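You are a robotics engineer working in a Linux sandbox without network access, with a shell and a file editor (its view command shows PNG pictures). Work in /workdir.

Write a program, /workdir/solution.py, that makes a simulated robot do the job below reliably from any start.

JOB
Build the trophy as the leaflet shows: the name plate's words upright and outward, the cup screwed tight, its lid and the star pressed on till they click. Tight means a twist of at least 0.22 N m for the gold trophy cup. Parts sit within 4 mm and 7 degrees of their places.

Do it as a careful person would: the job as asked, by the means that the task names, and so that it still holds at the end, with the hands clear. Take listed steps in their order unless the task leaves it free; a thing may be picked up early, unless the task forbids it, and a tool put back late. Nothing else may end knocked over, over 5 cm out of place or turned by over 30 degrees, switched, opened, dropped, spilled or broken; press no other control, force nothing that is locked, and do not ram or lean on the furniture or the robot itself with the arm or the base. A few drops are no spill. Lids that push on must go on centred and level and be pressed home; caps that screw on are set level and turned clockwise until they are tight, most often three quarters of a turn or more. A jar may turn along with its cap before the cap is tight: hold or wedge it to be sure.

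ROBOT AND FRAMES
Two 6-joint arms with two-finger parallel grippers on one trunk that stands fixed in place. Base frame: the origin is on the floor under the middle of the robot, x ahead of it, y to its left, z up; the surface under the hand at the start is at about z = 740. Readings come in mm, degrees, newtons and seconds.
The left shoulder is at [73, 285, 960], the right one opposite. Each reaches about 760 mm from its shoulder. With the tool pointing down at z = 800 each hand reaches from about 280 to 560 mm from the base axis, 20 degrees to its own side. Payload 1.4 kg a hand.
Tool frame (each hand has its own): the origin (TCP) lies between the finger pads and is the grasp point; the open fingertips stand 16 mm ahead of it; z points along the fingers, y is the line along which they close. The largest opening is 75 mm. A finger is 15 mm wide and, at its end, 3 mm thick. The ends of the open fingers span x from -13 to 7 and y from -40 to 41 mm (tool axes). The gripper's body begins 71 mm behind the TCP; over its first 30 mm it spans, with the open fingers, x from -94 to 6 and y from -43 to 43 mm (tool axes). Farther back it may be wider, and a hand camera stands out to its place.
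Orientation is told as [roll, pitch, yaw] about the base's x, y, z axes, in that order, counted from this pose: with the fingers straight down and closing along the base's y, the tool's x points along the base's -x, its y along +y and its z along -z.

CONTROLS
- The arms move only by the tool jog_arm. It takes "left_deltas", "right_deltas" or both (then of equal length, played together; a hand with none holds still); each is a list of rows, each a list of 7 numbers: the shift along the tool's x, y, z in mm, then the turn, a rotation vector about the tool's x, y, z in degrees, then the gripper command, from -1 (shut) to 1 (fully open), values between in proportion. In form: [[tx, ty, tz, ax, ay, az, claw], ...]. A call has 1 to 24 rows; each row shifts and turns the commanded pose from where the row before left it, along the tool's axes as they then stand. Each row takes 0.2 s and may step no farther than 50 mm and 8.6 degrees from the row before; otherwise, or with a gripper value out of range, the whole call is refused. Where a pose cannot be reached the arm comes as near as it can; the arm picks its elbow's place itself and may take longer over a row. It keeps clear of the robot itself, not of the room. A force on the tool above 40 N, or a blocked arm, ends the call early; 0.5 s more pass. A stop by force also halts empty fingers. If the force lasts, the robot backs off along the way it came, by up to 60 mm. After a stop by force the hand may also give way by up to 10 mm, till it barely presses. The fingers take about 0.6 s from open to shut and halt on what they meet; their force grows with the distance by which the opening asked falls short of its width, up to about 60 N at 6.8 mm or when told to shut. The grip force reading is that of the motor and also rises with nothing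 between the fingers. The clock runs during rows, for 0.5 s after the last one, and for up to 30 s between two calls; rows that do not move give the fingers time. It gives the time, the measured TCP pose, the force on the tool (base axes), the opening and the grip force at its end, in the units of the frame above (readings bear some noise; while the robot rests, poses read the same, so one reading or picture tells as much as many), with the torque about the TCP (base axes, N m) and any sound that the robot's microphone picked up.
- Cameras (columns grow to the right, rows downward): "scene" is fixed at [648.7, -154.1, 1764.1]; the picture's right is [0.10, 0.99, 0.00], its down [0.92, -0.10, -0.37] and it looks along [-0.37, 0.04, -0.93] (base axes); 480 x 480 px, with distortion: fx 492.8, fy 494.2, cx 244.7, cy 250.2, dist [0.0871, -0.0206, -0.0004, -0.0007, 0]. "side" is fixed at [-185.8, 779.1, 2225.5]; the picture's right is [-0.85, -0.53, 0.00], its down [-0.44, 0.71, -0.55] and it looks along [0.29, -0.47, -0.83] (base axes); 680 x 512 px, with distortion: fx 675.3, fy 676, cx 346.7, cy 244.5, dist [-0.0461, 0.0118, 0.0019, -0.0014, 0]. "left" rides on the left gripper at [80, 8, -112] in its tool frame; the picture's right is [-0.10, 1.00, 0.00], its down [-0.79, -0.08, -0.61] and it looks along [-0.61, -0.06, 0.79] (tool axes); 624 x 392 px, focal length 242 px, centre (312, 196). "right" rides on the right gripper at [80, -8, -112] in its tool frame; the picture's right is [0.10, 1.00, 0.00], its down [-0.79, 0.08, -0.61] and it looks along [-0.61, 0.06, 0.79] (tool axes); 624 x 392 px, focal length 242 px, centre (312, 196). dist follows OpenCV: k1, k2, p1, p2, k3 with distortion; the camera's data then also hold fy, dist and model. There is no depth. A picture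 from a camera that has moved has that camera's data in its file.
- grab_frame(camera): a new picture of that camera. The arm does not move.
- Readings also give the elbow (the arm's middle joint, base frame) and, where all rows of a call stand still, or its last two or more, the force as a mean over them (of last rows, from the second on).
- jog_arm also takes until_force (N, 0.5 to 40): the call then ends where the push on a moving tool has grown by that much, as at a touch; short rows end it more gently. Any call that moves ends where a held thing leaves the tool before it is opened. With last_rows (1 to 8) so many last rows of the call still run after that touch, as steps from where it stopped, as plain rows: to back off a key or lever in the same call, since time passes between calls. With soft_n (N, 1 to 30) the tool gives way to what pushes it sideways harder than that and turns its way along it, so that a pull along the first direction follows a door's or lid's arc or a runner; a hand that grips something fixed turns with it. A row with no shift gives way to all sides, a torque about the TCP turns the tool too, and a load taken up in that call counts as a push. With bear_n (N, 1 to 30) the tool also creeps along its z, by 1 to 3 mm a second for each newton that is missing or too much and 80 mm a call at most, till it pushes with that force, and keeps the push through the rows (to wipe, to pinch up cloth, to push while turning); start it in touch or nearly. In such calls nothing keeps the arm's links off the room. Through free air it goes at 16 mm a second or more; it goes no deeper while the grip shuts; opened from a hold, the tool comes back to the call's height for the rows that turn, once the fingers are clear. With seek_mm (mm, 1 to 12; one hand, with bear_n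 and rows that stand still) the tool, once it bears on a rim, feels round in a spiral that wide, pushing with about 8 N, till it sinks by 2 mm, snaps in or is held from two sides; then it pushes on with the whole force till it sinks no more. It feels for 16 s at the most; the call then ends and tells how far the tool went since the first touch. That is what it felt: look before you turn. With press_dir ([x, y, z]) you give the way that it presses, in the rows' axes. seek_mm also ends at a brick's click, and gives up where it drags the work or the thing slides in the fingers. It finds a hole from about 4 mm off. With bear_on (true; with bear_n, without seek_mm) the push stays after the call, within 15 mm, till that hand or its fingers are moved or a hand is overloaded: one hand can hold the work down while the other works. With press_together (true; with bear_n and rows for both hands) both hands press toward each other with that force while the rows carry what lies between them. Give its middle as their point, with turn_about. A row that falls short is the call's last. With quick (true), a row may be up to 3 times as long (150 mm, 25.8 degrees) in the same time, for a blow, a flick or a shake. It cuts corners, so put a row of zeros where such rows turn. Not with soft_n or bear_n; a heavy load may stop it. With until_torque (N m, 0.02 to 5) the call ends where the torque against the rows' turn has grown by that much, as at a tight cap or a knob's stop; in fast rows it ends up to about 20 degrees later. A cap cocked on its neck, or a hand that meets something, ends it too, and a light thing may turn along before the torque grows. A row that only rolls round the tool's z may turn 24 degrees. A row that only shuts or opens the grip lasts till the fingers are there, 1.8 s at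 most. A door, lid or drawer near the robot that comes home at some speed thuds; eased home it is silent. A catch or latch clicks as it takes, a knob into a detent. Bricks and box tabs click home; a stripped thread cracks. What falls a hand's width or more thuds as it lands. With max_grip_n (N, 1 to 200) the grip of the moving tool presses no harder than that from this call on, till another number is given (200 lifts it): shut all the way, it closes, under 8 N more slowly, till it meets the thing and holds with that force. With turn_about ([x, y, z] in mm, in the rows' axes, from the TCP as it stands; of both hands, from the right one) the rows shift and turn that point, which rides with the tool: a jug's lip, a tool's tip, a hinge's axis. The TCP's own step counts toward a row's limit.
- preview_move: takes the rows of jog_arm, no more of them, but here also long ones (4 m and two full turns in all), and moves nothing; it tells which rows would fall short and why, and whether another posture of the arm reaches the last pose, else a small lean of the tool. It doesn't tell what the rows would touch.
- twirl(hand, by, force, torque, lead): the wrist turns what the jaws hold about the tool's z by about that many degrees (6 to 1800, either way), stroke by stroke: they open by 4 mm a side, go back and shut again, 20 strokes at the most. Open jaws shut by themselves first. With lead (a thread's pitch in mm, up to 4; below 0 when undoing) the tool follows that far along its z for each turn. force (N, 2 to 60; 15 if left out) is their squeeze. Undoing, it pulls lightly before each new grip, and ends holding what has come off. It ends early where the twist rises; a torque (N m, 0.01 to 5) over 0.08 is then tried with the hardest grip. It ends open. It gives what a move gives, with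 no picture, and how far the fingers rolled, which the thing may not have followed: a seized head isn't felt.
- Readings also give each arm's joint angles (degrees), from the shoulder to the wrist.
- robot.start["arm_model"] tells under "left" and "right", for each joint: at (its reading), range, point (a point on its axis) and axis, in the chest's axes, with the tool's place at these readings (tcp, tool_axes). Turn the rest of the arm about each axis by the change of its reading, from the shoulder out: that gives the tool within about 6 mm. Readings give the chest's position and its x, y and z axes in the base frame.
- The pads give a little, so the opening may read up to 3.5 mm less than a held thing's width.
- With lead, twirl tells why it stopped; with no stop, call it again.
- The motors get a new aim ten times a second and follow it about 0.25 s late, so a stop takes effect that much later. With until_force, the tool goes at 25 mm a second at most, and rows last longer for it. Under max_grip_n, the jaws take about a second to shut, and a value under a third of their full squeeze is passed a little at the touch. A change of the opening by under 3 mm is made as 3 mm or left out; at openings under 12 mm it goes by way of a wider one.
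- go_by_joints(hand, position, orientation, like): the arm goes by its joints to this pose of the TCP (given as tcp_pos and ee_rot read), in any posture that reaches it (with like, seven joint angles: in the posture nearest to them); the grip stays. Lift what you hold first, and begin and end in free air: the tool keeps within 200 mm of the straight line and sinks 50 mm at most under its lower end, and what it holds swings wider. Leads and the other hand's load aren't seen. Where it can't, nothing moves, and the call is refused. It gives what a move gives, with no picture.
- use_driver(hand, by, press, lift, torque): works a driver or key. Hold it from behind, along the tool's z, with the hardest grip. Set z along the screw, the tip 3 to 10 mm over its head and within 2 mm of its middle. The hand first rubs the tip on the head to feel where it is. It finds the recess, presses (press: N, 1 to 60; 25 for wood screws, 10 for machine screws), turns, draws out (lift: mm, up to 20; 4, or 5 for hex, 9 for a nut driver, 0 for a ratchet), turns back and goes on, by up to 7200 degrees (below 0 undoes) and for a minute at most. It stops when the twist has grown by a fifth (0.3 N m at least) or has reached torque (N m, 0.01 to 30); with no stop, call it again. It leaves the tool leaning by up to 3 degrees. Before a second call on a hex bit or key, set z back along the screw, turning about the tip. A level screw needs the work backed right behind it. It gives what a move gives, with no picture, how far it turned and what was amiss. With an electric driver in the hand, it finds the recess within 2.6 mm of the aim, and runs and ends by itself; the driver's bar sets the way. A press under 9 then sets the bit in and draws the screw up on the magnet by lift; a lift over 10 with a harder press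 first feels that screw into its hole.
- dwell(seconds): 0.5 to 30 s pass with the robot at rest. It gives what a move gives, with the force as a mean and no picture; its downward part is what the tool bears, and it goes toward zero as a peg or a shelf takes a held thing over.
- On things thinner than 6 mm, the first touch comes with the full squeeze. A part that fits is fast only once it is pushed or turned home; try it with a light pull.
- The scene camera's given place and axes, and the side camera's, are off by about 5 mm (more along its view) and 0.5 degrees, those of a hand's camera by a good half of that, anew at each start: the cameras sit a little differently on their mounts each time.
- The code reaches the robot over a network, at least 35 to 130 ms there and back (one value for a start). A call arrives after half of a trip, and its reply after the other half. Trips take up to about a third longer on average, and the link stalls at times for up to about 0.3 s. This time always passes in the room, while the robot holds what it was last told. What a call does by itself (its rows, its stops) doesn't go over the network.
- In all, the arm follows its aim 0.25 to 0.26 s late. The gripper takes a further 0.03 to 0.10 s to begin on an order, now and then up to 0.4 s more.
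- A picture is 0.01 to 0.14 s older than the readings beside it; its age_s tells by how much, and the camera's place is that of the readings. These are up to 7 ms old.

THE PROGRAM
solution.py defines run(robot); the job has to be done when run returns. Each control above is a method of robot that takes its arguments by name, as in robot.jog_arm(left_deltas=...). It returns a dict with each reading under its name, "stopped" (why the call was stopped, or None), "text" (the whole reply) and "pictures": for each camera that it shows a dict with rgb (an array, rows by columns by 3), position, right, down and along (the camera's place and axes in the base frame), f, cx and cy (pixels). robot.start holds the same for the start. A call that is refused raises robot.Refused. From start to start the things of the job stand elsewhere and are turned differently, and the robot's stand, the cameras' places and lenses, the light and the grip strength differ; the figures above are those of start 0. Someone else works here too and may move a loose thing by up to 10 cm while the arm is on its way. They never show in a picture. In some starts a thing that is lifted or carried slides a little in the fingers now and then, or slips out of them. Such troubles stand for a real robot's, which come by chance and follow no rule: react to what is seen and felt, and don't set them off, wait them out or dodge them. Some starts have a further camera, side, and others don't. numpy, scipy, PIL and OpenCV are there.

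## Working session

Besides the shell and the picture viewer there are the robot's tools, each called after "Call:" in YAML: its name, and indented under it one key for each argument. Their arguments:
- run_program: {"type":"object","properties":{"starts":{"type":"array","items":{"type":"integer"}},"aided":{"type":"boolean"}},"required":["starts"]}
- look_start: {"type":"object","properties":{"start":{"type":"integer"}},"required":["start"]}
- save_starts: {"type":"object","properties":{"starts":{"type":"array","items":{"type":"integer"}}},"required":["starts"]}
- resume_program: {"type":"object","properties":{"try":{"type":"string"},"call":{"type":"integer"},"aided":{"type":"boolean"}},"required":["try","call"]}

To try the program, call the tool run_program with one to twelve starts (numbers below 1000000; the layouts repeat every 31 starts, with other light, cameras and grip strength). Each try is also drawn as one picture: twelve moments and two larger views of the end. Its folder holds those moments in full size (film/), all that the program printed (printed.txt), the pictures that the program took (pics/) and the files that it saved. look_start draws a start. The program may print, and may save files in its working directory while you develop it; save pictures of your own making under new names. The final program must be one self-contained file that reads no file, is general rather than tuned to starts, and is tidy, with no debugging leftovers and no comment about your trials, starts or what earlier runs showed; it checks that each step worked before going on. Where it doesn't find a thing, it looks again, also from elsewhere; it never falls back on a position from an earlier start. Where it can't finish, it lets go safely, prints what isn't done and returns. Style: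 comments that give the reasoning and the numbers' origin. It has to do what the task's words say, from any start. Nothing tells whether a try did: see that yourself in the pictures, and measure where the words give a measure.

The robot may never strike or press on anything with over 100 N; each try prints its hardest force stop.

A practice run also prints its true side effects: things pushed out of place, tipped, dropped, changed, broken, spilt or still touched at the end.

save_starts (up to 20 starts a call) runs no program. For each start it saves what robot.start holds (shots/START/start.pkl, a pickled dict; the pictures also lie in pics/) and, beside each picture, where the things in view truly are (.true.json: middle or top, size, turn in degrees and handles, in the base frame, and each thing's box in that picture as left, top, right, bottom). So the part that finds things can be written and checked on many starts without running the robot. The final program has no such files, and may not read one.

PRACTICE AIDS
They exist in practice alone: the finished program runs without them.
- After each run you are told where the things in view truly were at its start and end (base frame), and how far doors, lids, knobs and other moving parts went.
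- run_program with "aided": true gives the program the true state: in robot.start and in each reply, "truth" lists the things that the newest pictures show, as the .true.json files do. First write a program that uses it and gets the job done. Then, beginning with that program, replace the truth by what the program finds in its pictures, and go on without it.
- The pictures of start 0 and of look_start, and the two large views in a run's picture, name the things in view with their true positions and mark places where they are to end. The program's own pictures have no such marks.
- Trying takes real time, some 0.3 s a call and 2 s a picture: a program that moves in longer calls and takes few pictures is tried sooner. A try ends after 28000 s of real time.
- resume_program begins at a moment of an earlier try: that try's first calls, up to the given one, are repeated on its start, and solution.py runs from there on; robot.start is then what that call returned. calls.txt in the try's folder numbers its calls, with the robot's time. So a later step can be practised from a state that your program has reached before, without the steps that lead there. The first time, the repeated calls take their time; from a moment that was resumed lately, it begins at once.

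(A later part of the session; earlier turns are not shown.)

```bash
cd /workdir && cat src/j_job.py; cat tmp/sites.py; paste tmp/sites_1.txt tmp/sites_2.txt | cut -c1-200
```

```text
# ---------------------------------------------------------------------------------------------
# The job.
# ---------------------------------------------------------------------------------------------

SLOTTING = {'rises': (0, 45), 'dips': (-7, 7)}      # the room that slot_plate needs, in mm and degrees
CUP_TURNING = Grip(54, 2, 55.2, 60, 20, np.arange(0, -360, -10), [0])


class Job(Handler):
    def __init__(self, robot):
        super().__init__(robot)
        self.turned, self.twists = 0, []        # how far the cup has been turned, and the twists read on the way

    def near_arm(self):
        return min(self.arms, key=self.radius)

    def radius(self, arm):
        return norm((place(self.poses['base']) - shoulder(arm.side))[:2])

    def site_prices(self, spots):
        """How ill each spot suits the building: cup, lid and star need an upright tool high over it."""
        prices = []
        for arm in self.arms:
            radius = norm((spots - shoulder(arm.side))[:, :2], axis=1)
            # An upright tool reaches that high from about 220 to 345 mm out; a part beyond 570 mm has to be relayed.
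            far = sum(norm((place(T) - shoulder(arm.side))[:2]) > 570
                      for name, T in self.poses.items() if name in ROUND)
            prices.append(((radius - 285) / 35) ** 2 + 0.7 * far)
        # The survey measures the arms over the parts, so they are less true far out to the sides.
        return np.min(prices, 0) + lack(380, abs(spots[:, 1]), 80)

    def plate_plan(self):
        return self.plan('plate', self.poses['base'][None] @ SEATS['plate'], skip=('base',), **SLOTTING)

    def plate_sites(self):
        """Free spots for the base while the plate is put in, and their prices."""
        spots, spare = self.free_spots('base', 66)
        # Should the base have to be moved while one hand holds the plate, the other has to be able to reach it.
        farthest = np.max([norm((spots - shoulder(arm.side))[:, :2], axis=1) for arm in self.arms], 0)
        prices = np.minimum(self.site_prices(spots), 12) + lack(spare, 90, 30) + np.minimum(lack(520, farthest, 25), 20)
        # The leaning hand is 124 mm wide, and has to stay clear of the robot's shelf.
        return spots, prices + lack(spots[:, 0], SHELF[0] + 124, 25)

    def site_for_plate(self):
        """A pose for the base in which the plate can be brought to its holder, if possible on a good site."""
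        here, (spots, prices) = self.poses['base'], self.plate_sites()
        try:
            for patience in range(20):
                self.note('base', None)
                wish = self.plan('plate', all_ways(spots, SEATS['plate']), np.repeat(prices, len(ANY_WAY)), **SLOTTING)
                if wish is None:
                    break
                site = wish.target @ inverse(SEATS['plate'])
                self.note('base', site)
                fitting = self.plate_plan()
                self.note('base', here)
                moving = self.plan('base', site @ turn(Z, ANY_WAY))
                if fitting and moving and fitting.cost < wish.cost + 2 and moving.cost < 4 + patience:
                    return site
                prices[norm(spots - place(site), axis=1) < 70] += 5
        finally:
            self.note('base', here)
        return None

    def turn_base_for_plate(self):
        """Moves and turns the base, unless the plate can easily be put in as it stands."""
        plan = self.plate_plan()
        easy = plan and plan.cost < (8 if plan.arm.held else 5 + plan.grip.price)
        if easy and norm(place(plan.target) - shoulder(plan.arm.side)) < 560:
            return
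        site = self.site_for_plate()
        # A leaning tool can't turn it at will: it is then set on the site as it comes, and turned there bit by bit.
        for moves in range(0 if site is None else 4):
            self.move('base', site @ turn(Z, ANY_WAY), 30 * (ANY_WAY > 0) + moves * abs(wrap(ANY_WAY)) / 10)
            if norm(rotvec(site @ inverse(self.poses['base']))) < 10:
                break

    def ensure_site(self):
        """Keeps the base where an arm can finish the trophy, with room for it to wander in the screwing."""
        slack = 35 if 'stem' in self.built else 15 * ('drum' in self.built)
        for _ in range(3):
            if 220 - slack < self.radius(self.near_arm()) < 345 + slack:
                return
            spots, spare = self.free_spots('base', 66)
            prices = self.site_prices(spots) + lack(spare, 70, 30)
            self.move('base', all_ways(spots), np.repeat(prices, len(ANY_WAY)))

    # --- Feeling a part in ---------------------------------------------------------------------

    def lead(self, arm, *poses, pace=2):
        """Leads the held part through these poses; where it can't follow, it presses with 0.5 N a mm."""
        arm.line(*(pose @ inverse(arm.hold) for pose in poses), pace=pace, free=False)

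    def present(self, arm, pose):
        """Brings the held part's underside as exactly as can be to that pose, in free air."""
        arm.settle(pose @ inverse(arm.hold), place(arm.hold))

    def slot_plate(self, arm, seat, side):
        """Feeds the plate into its slot, first the lower corner on that side. Tells whether it went in.

        The slot has well under a mm of play, but its back is the block's face, which stands from
        18 mm (the rails' tops) to 25 mm over the seat: each corner in turn is leant on that.
        """
        corner = np.array([31.0 * side, 1, 0])

        def pose(out, back, up, dip=6, lead=2):
            """That corner's offset from its place, and the degrees by which it dips and leads toward the block."""
            slant = turn(Z, side * lead) @ turn(Y, side * dip) @ turn(X, 1.5)
            return seat @ shift(side * out, back, up) @ about(corner, slant)

        def reached():
            return (carry(inverse(seat) @ arm.pose @ arm.hold, corner) - corner) * [side, 1, 1]

        def back_out():
            self.lead(arm, pose(-2.5, min(reached()[1], 0) - 1, 28, 3, 0), pace=4)
            return False

        for _ in range(3):
            self.present(arm, pose(-2.5, -4, 22))
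            if 20.3 < reached()[2] < 23.5:
                break
        print('    before', reached())  #DBG
        self.lead(arm, pose(-2.5, 2.5, 22))
        face = reached()[1]
        print('    leant', reached(), arm.force)  #DBG
        if not -2.3 < face < 3.3:
            return back_out()
        # Down the face, then along it till the corner meets the end of the slot.
        self.lead(arm, pose(-2.5, face + 1.5, 21), pose(-2.5, face + 1.5, 14.5), pose(5, face + 1.5, 14.5))
        end = reached()[0]
        print('    corner', reached(), arm.force)  #DBG
        if end > 3.5 or reached()[2] > 16.3:
            return back_out()
        # The other corner is swung against the face, and dips in.
        self.lead(arm, pose(end + 1, face + 1, 14.5), pose(end + 1, face + 1, 14.5, lead=-2),
                  pose(end, face + 1, 8, dip=2, lead=-1.5))
        print('    both', reached(), arm.force)  #DBG
        if place(inverse(seat) @ arm.pose @ arm.hold)[2] > 13.5:
            return back_out()
        self.lead(arm, seat @ shift(*reached()[:2] * [side, 1], 0), pace=3)
        print('    home', reached(), arm.force)  #DBG
        return reached()[2] < 4 or back_out()

    def insert_plate(self):
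        if self.lies('plate'):
            # Either hand may end up with the plate, and the other can't lift the base from much beyond 580 mm.
            if max(map(self.radius, self.arms)) > 580:
                spots, prices = self.plate_sites()
                self.move('base', all_ways(spots), np.repeat(prices, len(ANY_WAY)))
            self.regrip_plate()
        self.turn_base_for_plate()
        mark('base')  #DBG
        plan = self.plate_plan()
        if plan is None:
            raise Trouble('there is no way to bring the plate to its holder')
        arm = plan.arm
        self.fetch('plate', plan)
        self.travel(arm, shift(45 * Z) @ self.poses['base'] @ SEATS['plate'] @ inverse(arm.hold))
        mark('hover')  #DBG
        # Taken by its faces, straight from the stand, the plate is seen edge on and can't be read.
        if arm.grip.width > 2 and self.read_plate(arm) < 1:
            arm.unsure = True
            raise Trouble('the plate is held the wrong way round')
        for side in (1, -1) * 3:
            self.present(arm, self.locate(arm, 'base') @ SEATS['plate'] @ shift(0, -5, 30))
            seat = self.locate(arm, 'base') @ SEATS['plate']
            if self.plate_plan() is None:
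                raise Trouble('the plate has shifted in the fingers')
            if self.slot_plate(arm, seat, side):
                return self.release(arm, SEATS['plate'])
        raise Trouble('the plate does not go into its holder')

    def release(self, arm, seat):
        """Lets go of the held part on the trophy, and checks that it is on that seat, if need be from all sides."""
        name, self.lost_at = arm.held, place(self.poses['base'] @ seat)
        top = max(self.top('base'), carry(arm.pose @ arm.hold, MODELS[name].points)[:, 2].max())
        self.let_go(arm, top)
        self.room.posts[name] = [(*self.lost_at[:2], 30, top)]
        views = itertools.chain([self.observe(arm)], self.circle_round(arm, self.lost_at))
        if not any(self.seated(view, name, seat) for view in views):
            raise Trouble(f'the {name} is not seen on its seat')
        self.build(name, seat)

    def find_hole(self, arm, entry):
        """Taps the held part down lightly here and there round the entry pose, till it sinks in.

        Returns the pose at which it entered. The holes have about 1 mm of play, and the arm lands
        about as far from its aim; so each tap goes where the odds are best after the misses so far.
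        """
        def offset():
            return place(arm.pose @ arm.hold) - place(entry)

        def tap(aim, level):
            self.present(arm, shift(*aim, level + 4.5) @ entry)
            before = offset()
            self.lead(arm, shift(*aim, level - 4.5) @ entry, pace=2.5)
            print('    tap', aim, before, offset(), arm.force)  #DBG
            return before, offset()

        # A first tap beside the hole tells the height at which the part is stopped.
        aim = 5 * arm.pose[:2, 1]
        touch = tap(aim, 0)[1]
        level, drift = touch[2] - 0.5, 0.4 * (touch[:2] - aim)
        # A picture errs mostly along its line of sight, so that height also tells where the hole is. What
        # is left is about a pixel or two (1.5 mm), with a long tail for a camera that is a degree askew.
        sight = place(entry) - place(arm.rig.camera(arm.q))
        grid = np.moveaxis(np.mgrid[-6:6.01:0.25, -6:6.01:0.25], 0, -1)
        odds = (1 + (norm(grid - 0.6 * level * sight[:2] / sight[2], axis=2) / 1.5) ** 2) ** -2
        for misses in range(32):
            if misses > 1:
                self.observe(arm)               # each tap may swivel the part a little between the pads
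            aim = grid[np.unravel_index(cv2.GaussianBlur(odds, (0, 0), 3).argmax(), odds.shape)] - drift
            before, touch = tap(aim, level)
            middle = (before + touch)[:2] / 2
            if touch[2] < level - 1.3:
                self.lead(arm, shift(*middle, level - 7) @ entry)
                print('    deeper', offset(), arm.force)  #DBG
                if offset()[2] < level - 3:
                    return shift(*middle, level) @ entry
            level += 0.4 * (touch[2] - level)
            drift += 0.3 * (touch[:2] - aim - drift)
            for spot in (middle, touch[:2]):
                odds *= 1 - 0.65 * np.exp(-norm(grid - spot, axis=2) ** 2)
        arm.unsure = True
        raise Trouble(f'the {arm.held} does not go in')

    def lower(self, arm, entry, way):
        """Leads the held part that far down from the entry pose, in stages, so that nothing is forced."""
        def depth():
            return (place(entry) - place(arm.pose @ arm.hold))[2]

        def sinks(stage, aside):
            goal = min(depth() + stage, way)
            self.lead(arm, shift(aside - (goal + 1) * Z) @ entry, pace=stage / 3)
            print('    lower', aside[:2], goal, place(arm.pose @ arm.hold) - place(entry), arm.force)  #DBG
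            return depth() > goal - 2 - stage / 5

        # A part may catch on the rod's upper 26 mm; it is then lifted and tried a little aside.
        for aside in np.vstack([np.zeros(3), circle(1.2, 0, 4), circle(2, 0, 6), circle(3, 0, 6)]):
            if aside.any():
                self.lead(arm, shift(aside + (2 - depth()) * Z) @ entry)
            while sinks(6, aside):
                if depth() > min(way - 3.2, 26):
                    while depth() < way - 5.2 and sinks(16, np.zeros(3)):
                        pass
                    return
        raise Trouble(f'the {arm.held} is caught on the way down')

    def bring(self, name, height, lean, spins=ANY_WAY):
        """Fetches a part, by way of a nearer spot if need be, and holds it over the trophy."""
        for relays in range(5):
            # Farther out than 430 mm an arm stops too unsurely to find a hole.
            near = self.near_arm()
            arms = [arm for arm in self.arms if arm is near or self.radius(arm) < 430]
            grasps = self.grasps(name, arms, GRIPS[name][:1])
            entries = self.poses['base'] @ shift(height * Z) @ turn(Z, np.array(spins))
            plan = self.plan(name, entries, rises=(0, 25, -10), skip=('base', 'rod'), lean=lean, grasps=grasps)
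            # An awkward posture is also a less well measured one, so a second handling pays.
            if plan and (plan.cost < 4 or relays or plan.arm.held):
                break
            if self.lies(name):
                self.hand_over(name, [near] if name == 'star' else self.arms)
            else:
                self.relay(name, [near])
        else:
            raise Trouble(f'the {name} cannot be brought to the trophy')
        arm = plan.arm
        print('  bring', name, arm.name, round(plan.cost, 1), round(angle(plan.tool[:3, 2], -Z)), round(self.radius(arm)))  #DBG
        self.fetch(name, plan)
        self.travel(arm, shift(25 * Z) @ plan.target @ inverse(arm.hold))
        entry = inverse(self.poses['base']) @ plan.target
        self.present(arm, shift(10 * Z) @ self.over(arm, entry))
        return arm, self.over(arm, entry)

    def over(self, arm, entry):
        """A pose given in the base's frame, placed by a fresh picture of the trophy."""
        point = carry(self.locate(arm, 'base'), place(entry))
        return at(point, self.poses['base'] @ entry)

    def thread(self, name):
        """Leads a part down the rod to its seat, or till the rod's tip is 8 mm from the palm."""
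        self.ensure_site()
        arm, entry = self.bring(name, ROD_TIP, 25)
        mark('over ' + name)  #DBG
        entry = self.find_hole(arm, entry)
< truncated lines 288-323 >
...        if self.slip_into_dish(arm, entry, side):
                return self.release(arm, SEATS['column'])
        arm.unsure = True
        raise Trouble('the column does not go into the dish')

    # --- The cup, its lid and the star ---------------------------------------------------------

    def place_cup(self):
        self.ensure_site()
        arm, entry = self.bring('cup', ROD_TIP, 25)
        mark('over cup')  #DBG
        self.find_hole(arm, entry)
        self.release(arm, self.seat('cup'))

    def best_stroke(self):
        """The arm, and the tool's poses in the cup's frame, for the longest clockwise turn up to 180 degrees."""
        cup = self.poses['base'] @ self.built['cup']
        tools = CUP_TURNING.tools_for(cup)
        best = (-np.inf,)
        for arm in self.arms:
            cost = self.strain(arm, [tools, shift(3 * Z) @ tools], 75, ('base', 'rod'))
            for first, length in itertools.product(range(36), range(5, 20)):
                span = (first + np.arange(length)) % 36
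                if (worth := (3 - cost[span]).sum()) > best[0]:
                    best = worth, arm, inverse(cup) @ tools[span]
        if len(best) == 1:
            raise Trouble('the cup is out of reach for turning')
        return best[1:]

    def screw_cup(self):
        """Turns the cup, stroke by stroke, till the twist is well over 0.22 N m.

        The base would turn along at 0.15 N m, so the hand bears down on it meanwhile. It then slips
        at about 0.5 N m, which also keeps the thread from being forced.
        """
        arm, tools = self.best_stroke()
        self.reach_for_cup(arm, tools[0])
        twists, base, limit = self.twists, self.poses['base'], self.turned + 360 * (THREAD + 3)
        while self.turned < limit:
            cup = self.take_cup(arm, at(place(self.locate(arm, 'base')), base), tools[0])
            for first in range(0, len(tools) - 1, 3):
                goals = cup @ tools[first:first + 4]
                arm.push = -(12 if self.turned < 360 * (THREAD - 1) else 18) * Z
                arm.line(*goals, pace=12, free=False)
                self.turned += 10 * (len(goals) - 1)
                twists.append(arm.read('torque')[2])
                # The first turn is loose, so it shows what the joints' friction adds to the reading.
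                tight = min(twists[-2:]) - np.median(twists[:12]) > 0.3
                print('    twist', self.turned, twists[-1], round((arm.command - arm.motors)[5], 1), arm.force, place(arm.pose) - place(goals[-1]))  #DBG
                # A base that walks round one of its corners drags the hand aside, and would tip.
                if tight or norm((place(arm.pose) - place(goals[-1]))[:2]) > 7.5:
                    break
            arm.press(0)
            arm.open(75)
            self.built['cup'] = shift(max(THREAD - self.turned / 360, 0) * Z) @ SEATS['cup']
            if tight:
                return self.let_go(arm, self.top('base'))
            arm.line(*shift((place(arm.pose) - place(goals[-1])) * [1, 1, 0]) @ cup @ tools[:first + 4][::-1], pace=15)
        raise Trouble('the cup does not come tight')

    def press_home(self, arm, name):
        """Bears down harder and harder till the click is heard."""
        for newtons in range(10, 56, 5):
            if 'snap' not in arm.heard:
                arm.press(newtons)
                print('    press', newtons, arm.force, place(arm.pose), arm.heard)  #DBG
        arm.press(0)
        if 'snap' not in arm.heard:
            raise Trouble(f'the {name} does not click')
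        self.clicked.add(name)

    def fit_lid(self):
        self.face_arm()
        arm, entry = self.bring('lid', SEATS['lid'][2, 3] + 6, 15)
        mark('over lid')  #DBG
        arm.heard = ''
        self.find_hole(arm, entry)
        self.press_home(arm, 'lid')
        self.release(arm, SEATS['lid'])

    def face_arm(self):
        """Turns the trophy by its cup, clockwise, till the plate faces the nearer arm or away from it."""
        for _ in range(4):
            self.ensure_site()
            arm = self.near_arm()
            self.read_heading(arm)
            base = self.poses['base']
            degrees = (heading(base[:3, 1]) - heading(place(base) - shoulder(arm.side)) + 30) % 180 - 30
            if degrees < 30:
                return
            turner, tools = self.best_stroke()
            spare = max(len(tools) - round(degrees / 10) - 1, 0)
            tools = tools[spare // 2:len(tools) - (spare + 1) // 2]
            self.reach_for_cup(turner, tools[0])
            cup = self.take_cup(turner, self.locate(turner, 'base'), tools[0])
            turner.line(*cup @ tools, pace=8, free=False)
            self.let_go(turner, self.top('base'))
        raise Trouble('the trophy does not turn')

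    def reach_for_cup(self, arm, tool):
        """Brings the open hand over the cup. Far out, it has to lean away from the arm to get that high."""
        self.park(arm.other)
        if arm.held:
            self.put_away(arm)
        arm.open(75)
        goal = backed(self.poses['base'] @ self.built['cup'] @ tool, self.top('base'))
        across = carry(turn(Z, heading(place(goal) - shoulder(arm.side))), -Y)
        goals = np.array([about(place(goal), twist(lean * across)) @ goal for lean in range(0, 16, 3)])
        self.travel(arm, goals[np.argmax(leeway(arm.rig.joints(goals)) > 1)])

    def take_cup(self, arm, base, tool):
        """Shuts the jaws on the cup's rim. Returns the cup's pose, at the height at which the hand has come to rest."""
        cup = base @ self.built['cup']
        arm.settle(cup @ tool)
        if abs(arm.shut(CUP_TURNING.squeeze) - CUP_TURNING.width + 1) > 3:
            raise Trouble('the fingers did not close on the cup as they should')
        return shift((arm.pose - cup @ tool)[2, 3] * Z) @ cup

    def fit_star(self):
        self.face_arm()
        arm, entry = self.bring('star', SEATS['star'][2, 3] + 8, 34, [0, 180])
        mark('over star')  #DBG
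        arm.heard = ''
        entry = self.find_hole(arm, entry)
        self.press_home(arm, 'star')
        self.release(arm, at(place(SEATS['star']), inverse(self.poses['base']) @ entry))

    def attempt(self, part, step, *arguments):
        """Does a step; after a mishap it takes stock and, unless its part is in place by then, begins again."""
        for tries in range(8):
            try:
                if tries and self.poses:
                    self.recover(part, tries > 1)
                if part not in self.built:
                    step(*arguments)
                return
            except (Trouble, self.link.robot.Refused) as trouble:
                print(f'Mishap: {trouble}.')
                print(' ' + '>'.join(f.name for f in traceback.extract_tb(sys.exc_info()[2])[1:])); tr(self, *TT); mark('mishap')  #DBG
        raise Trouble('too many mishaps')

    def steps(self):
        """What the leaflet asks, in its order: (what is then done, the part that it adds, the step, its arguments)."""
        return [('kit found', None, self.survey),
                ('name plate put in', 'plate', self.insert_plate),
                ('drum put on', 'drum', self.thread, 'drum'),
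                ('dish put on', 'dish', self.thread, 'dish'),
                ('column put on', 'column', self.place_column),
                ('top put on', 'top', self.thread, 'top'),
                ('stem put on', 'stem', self.thread, 'stem'),
                ('cup put on', 'cup', self.place_cup),
                ('cup screwed tight', None, self.screw_cup),
                ('lid pressed on', 'lid', self.fit_lid),
                ('star pressed on', 'star', self.fit_star)]

    def stand_clear(self):
        """Sets down whatever is still held, and takes both hands away."""
        for arm in self.arms:
            for action in (self.retreat, lambda arm: arm.held and self.put_away(arm), self.park):
                try:
                    action(arm)
                except (Trouble, self.link.robot.Refused) as trouble:
                    print(f'Mishap: {trouble}.')
from lab import *
import sys
M=pickle.load(open('tmp/kits.pkl','rb'))
for s in map(int,sys.argv[1:]):
    if s not in M: continue
    b,D=saved(*M[s]); del D; t=time.time()
    plan=b.plate_plan(); easy = plan and plan.cost < 5 + plan.grip.price and norm(place(plan.target) - shoulder(plan.arm.side)) < 560
    out=f"{s} base {place(b.poses['base'])[:2].round()} r {[round(b.radius(a)) for a in b.arms]} "
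    if easy: out+=f'easy {plan.cost:.1f} {plan.arm.name}'
    else:
        site=b.site_for_plate()
        if site is None: out+='NONE'
        else:
            mv=b.plan('base',site@turn(Z,ANY_WAY),30*(ANY_WAY>0)); b.note('base',site); p=b.plate_plan()
            out+=f"site {place(site)[:2]} h{heading(site[:3,0]):.0f} r {[round(b.radius(a)) for a in b.arms]} move {mv.cost:.1f} {mv.arm.name} lean {angle(mv.tool[:3,2],-Z):.0f} plate {p.cost:.1f} {p.arm.name} w{p.grip.width}"
    print(out,f'{time.time()-t:.0f}s',flush=True)
0 base [ 332. -168.] r [541, 302] site [ 300. -160.] h-150 r [519, 278] move 0.2 right lean 0 plate 3.4 left w62 0s	0 base [ 332. -168.] r [541, 302] site [ 300. -160.] h-150 r [519, 278] move 0.2 rig
1 base [ 230. -148.] r [479, 228] site [ 260. -120.] h180 r [465, 269] move 1.1 right lean 5 plate 3.7 left w62 0s	1 base [ 230. -148.] r [479, 228] site [ 260. -120.] h180 r [465, 269] move 1.1 right
2 base [353. -35.] r [445, 395] easy 14.2 left 0s	2 base [353. -35.] r [445, 395] site [280. -60.] h-165 r [422, 326] move 0.3 left lean 5 plate 3.3 left w62 0s
3 base [435. 127.] r [413, 568] site [420.  60.] h-45 r [433, 509] move 1.1 left lean 10 plate 4.9 right w62 0s	3 base [435. 127.] r [413, 568] site [420.  60.] h-45 r [433, 509] move 1.1 left lean 10
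4 base [ 275. -118.] r [470, 282] site [ 280. -120.] h-165 r [474, 284] move 0.6 right lean 0 plate 3.6 left w62 0s	4 base [ 275. -118.] r [470, 282] site [ 280. -120.] h-165 r [474, 284] move 0.6 rig
5 base [627.  53.] r [618, 667] site [ 340. -160.] h-150 r [539, 313] move 2.9 left lean 40 plate 4.3 left w62 0s	5 base [627.  53.] r [618, 667] site [ 340. -160.] h-150 r [539, 313] move 2.9 left le
6 base [ 511. -227.] r [694, 457] site [300. 180.] h-30 r [268, 537] move 2.3 right lean 25 plate 3.1 right w62 0s	6 base [ 511. -227.] r [694, 457] site [300. 180.] h-30 r [268, 537] move 2.3 right l
7 base [500. -74.] r [578, 494] site [ 280. -180.] h-165 r [528, 251] move 0.5 right lean 15 plate 5.3 left w62 0s	7 base [500. -74.] r [578, 494] site [ 280. -180.] h-165 r [528, 251] move 0.5 right 
8 base [ 306. -118.] r [485, 306] site [ 300. -160.] h-150 r [519, 278] move 1.6 right lean 5 plate 4.5 left w62 0s	8 base [ 306. -118.] r [485, 306] site [ 300. -160.] h-150 r [519, 278] move 1.6 rig
9 base [417.  31.] r [447, 487] site [420.  60.] h-45 r [433, 509] move 1.9 left lean 10 plate 5.0 right w62 0s	9 base [417.  31.] r [447, 487] site [420.  60.] h-45 r [433, 509] move 1.9 left lean 10
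10 base [549. -60.] r [607, 544] site [ 400. -160.] h-150 r [572, 368] move 1.2 right lean 25 plate 3.2 left w62 0s	10 base [549. -60.] r [607, 544] site [ 400. -160.] h-150 r [572, 368] move 1.2 righ
11 base [362. -26.] r [444, 408] site [ 300. -140.] h-150 r [501, 288] move 0.2 right lean 5 plate 3.5 left w62 0s	11 base [362. -26.] r [444, 408] site [ 300. -140.] h-150 r [501, 288] move 0.2 right
12 base [529. -81.] r [605, 518] site [ 280. -140.] h-165 r [492, 272] move 4.0 right lean 20 plate 3.8 left w62 0s	12 base [529. -81.] r [605, 518] site [ 280. -140.] h-165 r [492, 272] move 4.0 righ
13 base [585.  67.] r [574, 640] site [ 340. -120.] h-150 r [505, 333] move 3.2 left lean 30 plate 3.1 left w62 0s	13 base [585.  67.] r [574, 640] site [ 340. -120.] h-150 r [505, 333] move 3.2 left 
14 base [ 441. -118.] r [566, 422] site [ 360. -160.] h-150 r [549, 331] move 0.1 right lean 5 plate 4.1 left w62 0s	14 base [ 441. -118.] r [566, 422] site [ 360. -160.] h-150 r [549, 331] move 0.1 r
15 base [ 409. -249.] r [651, 353] site [ 360. -160.] h-150 r [549, 331] move 0.1 right lean 0 plate 3.2 left w62 0s	15 base [ 409. -249.] r [651, 353] site [ 360. -160.] h-150 r [549, 331] move 0.1 r
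16 base [574.  64.] r [566, 630] site [280. 180.] h-15 r [251, 528] move 31.5 left lean 30 plate 3.4 right w62 0s	16 base [574.  64.] r [566, 630] site [280. 180.] h-15 r [251, 528] move 31.5 left lea
17 base [472. 127.] r [447, 593] site [ 340. -180.] h-150 r [556, 305] move 1.4 left lean 25 plate 3.5 left w62 0s	17 base [472. 127.] r [447, 593] site [ 340. -180.] h-150 r [556, 305] move 1.4 left 
18 base [386.   3.] r [441, 445] site [ 300. -140.] h-150 r [501, 288] move 0.4 right lean 5 plate 4.7 left w62 0s	18 base [386.   3.] r [441, 445] site [ 300. -140.] h-150 r [501, 288] move 0.4 right
19 base [501. -40.] r [557, 512] site [300. 160.] h-150 r [278, 519] move 3.7 left lean 25 plate 4.3 left w62 0s	19 base [501. -40.] r [557, 512] site [320. 160.] h-150 r [295, 528] move 3.9 left lean
20 base [535. -22.] r [574, 550] site [ 300. -120.] h-165 r [484, 300] move 1.0 right lean 25 plate 3.6 left w62 0s	20 base [535. -22.] r [574, 550] site [ 300. -120.] h-165 r [484, 300] move 1.0 righ
21 base [411. -79.] r [517, 415] easy 4.4 left 0s	21 base [411. -79.] r [517, 415] easy 4.4 left 0s
22 base [456.  78.] r [454, 547] site [440.  80.] h-135 r [439, 537] move 1.3 left lean 10 plate 18.2 right w2 0s	22 base [456.  78.] r [454, 547] NONE 7s
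23 base [435.  -2.] r [482, 479] site [300.  60.] h-150 r [339, 433] move 2.7 left lean 10 plate 3.3 left w62 0s	23 base [435.  -2.] r [482, 479] site [300.  60.] h-150 r [339, 433] move 2.7 left lean
24 base [500. -14.] r [541, 525] easy 3.2 left 0s	24 base [500. -14.] r [541, 525] easy 3.2 left 0s
25 base [402.  21.] r [442, 469] site [340. 100.] h-150 r [344, 488] move 2.1 left lean 5 plate 3.8 left w62 0s	25 base [402.  21.] r [442, 469] site [340. 100.] h-150 r [344, 488] move 2.1 left lean 
26 base [497.  21.] r [519, 542] site [340.  80.] h-135 r [356, 472] move 5.1 right lean 30 plate 3.3 left w62 0s	26 base [497.  21.] r [519, 542] site [340.  80.] h-135 r [356, 472] move 5.1 right le
27 base [ 429. -152.] r [584, 398] site [ 360. -140.] h-150 r [533, 340] move 1.9 right lean 0 plate 4.1 left w62 0s	27 base [ 429. -152.] r [584, 398] site [ 360. -140.] h-150 r [533, 340] move 1.9 r
28 base [318. -40.] r [427, 366] site [280.  80.] h-165 r [311, 439] move 0.3 right lean 5 plate 4.1 left w62 0s	28 base [318. -40.] r [427, 366] site [280.  80.] h-165 r [311, 439] move 0.3 right lea
29 base [ 475. -193.] r [644, 428] site [ 340. -180.] h-150 r [556, 305] move 0.2 right lean 10 plate 3.6 left w62 0s	29 base [ 475. -193.] r [644, 428] site [ 340. -180.] h-150 r [556, 305] move 0.2 
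30 base [ 500. -108.] r [600, 480] site [420. -40.] h-150 r [495, 444] move 1.1 right lean 15 plate 16.2 left w2 0s	30 base [ 500. -108.] r [600, 480] site [ 400. -120.] h-135 r [540, 385] move 0.8 ri
```

```bash
cd /workdir && cat src/g_room.py
```

```text
# ---------------------------------------------------------------------------------------------
# Free space, and ways through it.
# ---------------------------------------------------------------------------------------------

SHELF = np.array([158.0, 0, 865])                # the upper front edge of the robot's own shelf, from its pictures


def hand_spheres(side, opening):
    """Centres (tool frame) and radii of spheres that wrap the fingers, body, wrist and camera."""
    half = np.array(Finger(FINGER).corners)
    half = np.vstack([*half, *(half[:-1] + half[1:]) / 2]) + [0, opening / 2, 0]
    spheres = [(*p, 0) for p in np.vstack([half, half * [1, -1, 1]])]
    spheres += [(x, y, -80, 26) for x in (-72, -40, -10) for y in (-36, 0, 36)]
    spheres += [(-44, 0, -125, 36), (-44, 0, -165, 36), (80, 8 * side, -112, 24), (35, 0, -118, 14)]
    return np.array(spheres, float)


def cylinder_gap(points, x, y, radius, top):
    out, up = np.hypot(points[..., 0] - x, points[..., 1] - y) - radius, points[..., 2] - top
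    return np.hypot(np.maximum(out, 0), np.maximum(up, 0)) + np.minimum(np.maximum(out, up), 0)


def facing(side, point, tilt, yaw=0.0):
    """A tool pose at the point: leaning away from the arm by tilt, then turned about the vertical."""
    return shift(point) @ turn(Z, heading(point - shoulder(side)) + yaw) @ turn(Y, -np.asarray(tilt)) @ DOWN


def polar(side, bearing, radius, z):
    return carry(turn(Z, bearing), radius * X) + shoulder(side) * [1, 1, 0] + z * Z


class Room:
    """Where the table lies, and what stands on or behind it."""

    CELL, CORNER, CELLS = 10.0, np.array([0.0, -900.0]), (110, 180)     # a grid over the arms' reach

    def __init__(self):
        self.posts = {}                         # name -> [(x, y, radius, top)]
        self.centres = np.moveaxis(np.indices(self.CELLS), 0, -1) * self.CELL + self.CORNER
        self.walls = self.boards = np.full(self.CELLS, 999.0)
        self.table = np.zeros(self.CELLS)

    def lookup(self, grid, points):
        cells = np.clip((points[..., :2] - self.CORNER) / self.CELL + 0.5, 0, np.array(self.CELLS) - 1).astype(int)
        return grid[cells[..., 0], cells[..., 1]]

    def chart(self, views):
        """Table top is what shows green in at least two pictures; what rises behind it is in the way."""
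        points, votes = np.dstack([self.centres, np.full(self.CELLS, TABLE)]), np.zeros(self.CELLS)
        for view in views:
            uv = view.pixels(points)
            green = cv2.erode((view.labels == GREEN).astype(np.uint8), np.ones((3, 3)))
            votes += cv2.remap(green, uv.astype(np.float32), None, cv2.INTER_NEAREST) * view.shows(uv)
        for x, y, radius, _ in itertools.chain(*self.posts.values()):
            votes[norm(self.centres - [x, y], axis=2) < radius + 15] = 2
        disc = cv2.getStructuringElement(cv2.MORPH_ELLIPSE, (13, 13))       # fills in what the parts hide
        table = cv2.morphologyEx((votes >= 2).astype(np.uint8), cv2.MORPH_OPEN, np.ones((3, 3)))
        patches = cv2.connectedComponents(cv2.morphologyEx(table, cv2.MORPH_CLOSE, disc))[1]
        table = (patches == np.bincount(patches[patches > 0]).argmax()).astype(np.uint8)
        # Walls may stand anywhere round the table but between it and the robot. What hides a piece of
        # table within its outline is a lower board, such as the leaflet.
        robot = ((np.array([[0, -520], [0, 520]]) - self.CORNER) / self.CELL).astype(np.int32)[:, None, ::-1]
        within, free = (cv2.fillConvexPoly(np.zeros_like(table), cv2.convexHull(points), 1)
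                        for points in (cv2.findNonZero(table), np.vstack([cv2.findNonZero(table), robot])))
        behind = (table == 0) & np.any([self.lookup(cv2.erode(table, np.ones((5, 5))), u * self.centres)
                                        for u in np.linspace(0.2, 1, 30)], axis=0)
        within = cv2.erode(within, np.ones((5, 5))) > 0

        def distance(blocked):
            inner, outer = (cv2.distanceTransform(m.astype(np.uint8), cv2.DIST_L2, 5) for m in (blocked, ~blocked))
            return self.CELL * np.minimum(outer - inner, 99)

        self.walls = distance(behind & ~within | (free == 0))
        self.boards = distance(behind & within)
        self.table = distance(table == 0)

    def gap(self, points, skip=()):
        """Distance of points from the walls, the leaflet and all things but those in skip."""
        height = points[..., 2] - TABLE
        # The leaflet stands on the table, 265 mm high, and leans back by a third of that.
        gap = np.minimum(self.lookup(self.walls, points),
                         np.maximum(self.lookup(self.boards, points) + 0.3 * height, height - 275))
        for name, posts in self.posts.items():
            for post in posts if name not in skip else ():
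                gap = np.minimum(gap, cylinder_gap(points, *post))
        return gap

    def body(self, arm, q, opening, load=None):
        """Spheres (centres for each posture, radii) of an arm with its hand and load."""
        spheres = hand_spheres(arm.side, opening)
        if load is not None:
            spheres = np.vstack([spheres, np.c_[load, np.zeros(len(load))]])
        tool, places, axes = chain(arm.side, q + arm.rig.errors[:6])
        hand = spheres[:, :3] @ np.swapaxes(tool[..., :3, :3], -1, -2) + place(tool)[..., None, :]
        # By the fixed cameras' pictures, a motor stands 100 mm out along the fifth axis, and a bracket 65 mm
        # round the fourth joint. The last eight spheres are the two long links, which end in that joint.
        motor = places[..., 4, :] + 65 * arm.side * axes[..., 4, :]
        links = [places[..., k, :] * (1 - u) + places[..., k + 1, :] * u for k in (1, 2) for u in (0.25, 0.5, 0.75, 1)]
        centres = np.concatenate([hand, np.stack([motor, *links], -2)], -2) + arm.rig.errors[6:9]
        return centres, np.r_[spheres[:, 3], 38, [45] * 7, 65]

    def clearance(self, arm, q, opening, load=None, skip=(), floor=True):
        """The least gap round the arm for each posture in q. Without floor, fingers and load may touch the table."""
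        q = np.nan_to_num(q)
        centres, radii = self.body(arm, q, opening, load)
        gap = np.minimum(self.gap(centres, skip), np.where(floor | (radii > 0), centres[..., 2] - TABLE, 999))
        gap[..., :-8] = np.minimum(gap, self.own_gap(arm, q, centres))[..., :-8]
        if 'other arm' not in skip:
            theirs, sizes = self.body(arm.other, arm.other.q, arm.other.opening)
            for centre, radius in [*zip(theirs[sizes > 0], sizes[sizes > 0]), (place(arm.other.pose), 10)]:
                gap = np.minimum(gap, norm(centres - centre, axis=-1) - radius - 25)
        return (gap - radii).min(-1)

    @staticmethod
    def own_gap(arm, q, centres):
        """Distance from the robot's shelf and shoulders, both truly and as its controller reckons it."""
        drawn = (chain(arm.side, q)[0] @ inverse(arm.rig.tool(q)))[..., None, :3, :]
        points = np.array([centres, (drawn[..., :3] @ centres[..., None])[..., 0] + drawn[..., 3]])
        return np.min([np.maximum(points[..., 0] - SHELF[0], points[..., 2] - SHELF[2]),
                       *(cylinder_gap(points, *shoulder(side)[:2], 60, 1000) for side in (1, -1))], axis=(0, 1))

    def route(self, arm, goal, load=None):
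        """Joint-space corners of the shortest of some ways to the goal that keeps 25 mm clear."""
        start, side = arm.q, arm.side
        # Postures to go by, from just over the parts to over the finished trophy; the higher, the more the tool leans.
        stations = [(radius, z, tilt)
                    for z, tilt in ((880, 0), (880, 30), (960, 10), (1020, 20), (1100, 35), (1180, 50))
                    for radius in (260, 340, 420, 500)]
        bends = arm.rig.joints(np.array([facing(side, polar(side, 0, r, z), tilt) for r, z, tilt in stations]))
        ways = [[goal]]
        for bend in bends[leeway(bends) > 3]:
            a, m, b = (np.r_[q[0], bend[1:4], q[4:]] for q in (start, (start + goal) / 2, goal))
            level = [np.r_[q[0], bend[1:]] for q in (start, goal)]
            ways += [[a, goal], [m, goal], [b, goal], [a, b, goal], [*level, goal]]
        # Beside something tall, the hand has to go straight up first or come straight down.
        lifts = arm.rig.joints(shift(np.outer([60, 120, 180], Z)) @ arm.rig.tool(np.array([start, goal]))[:, None])
        up, down = (q[leeway(q) > 3] for q in lifts)
        ways += [[*first, *way[:-1], *last[::-1], goal]
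                 for way in ways for first, last in ((up, ()), ((), down), (up, down))]

        def length(way):
            return norm(np.diff([start, *way], axis=0) * [2, 1, 1, 0.6, 0.6, 0.3], axis=1).sum()

        def dense(way):
            corners = np.vstack([start, way])
            return np.vstack([np.linspace(p, q, int(abs(q - p).max() / 2.5) + 2) for p, q in zip(corners, corners[1:])])

        best = (-np.inf, None)
        for way in sorted(ways, key=length):
            path = dense(way)
            gaps = self.clearance(arm, path, arm.opening, load)
            travelled = np.r_[0, np.cumsum(norm(np.diff(place(chain(side, path)[0]), axis=0), axis=1))]
            # Near its ends a way can't be asked to keep much clearer than the ends themselves.
            possible = np.minimum(gaps[0] + 0.15 * travelled, gaps[-1] + 0.15 * (travelled[-1] - travelled))
            needed = np.minimum(25, possible - 4)
            best = max(best, ((gaps - needed).min(), way), key=lambda option: option[0])
            if best[0] >= 0:
                break
        if best[0] < -15:
            raise Trouble(f'there is no clear way for the {arm.name} arm')
        return best[1]
```

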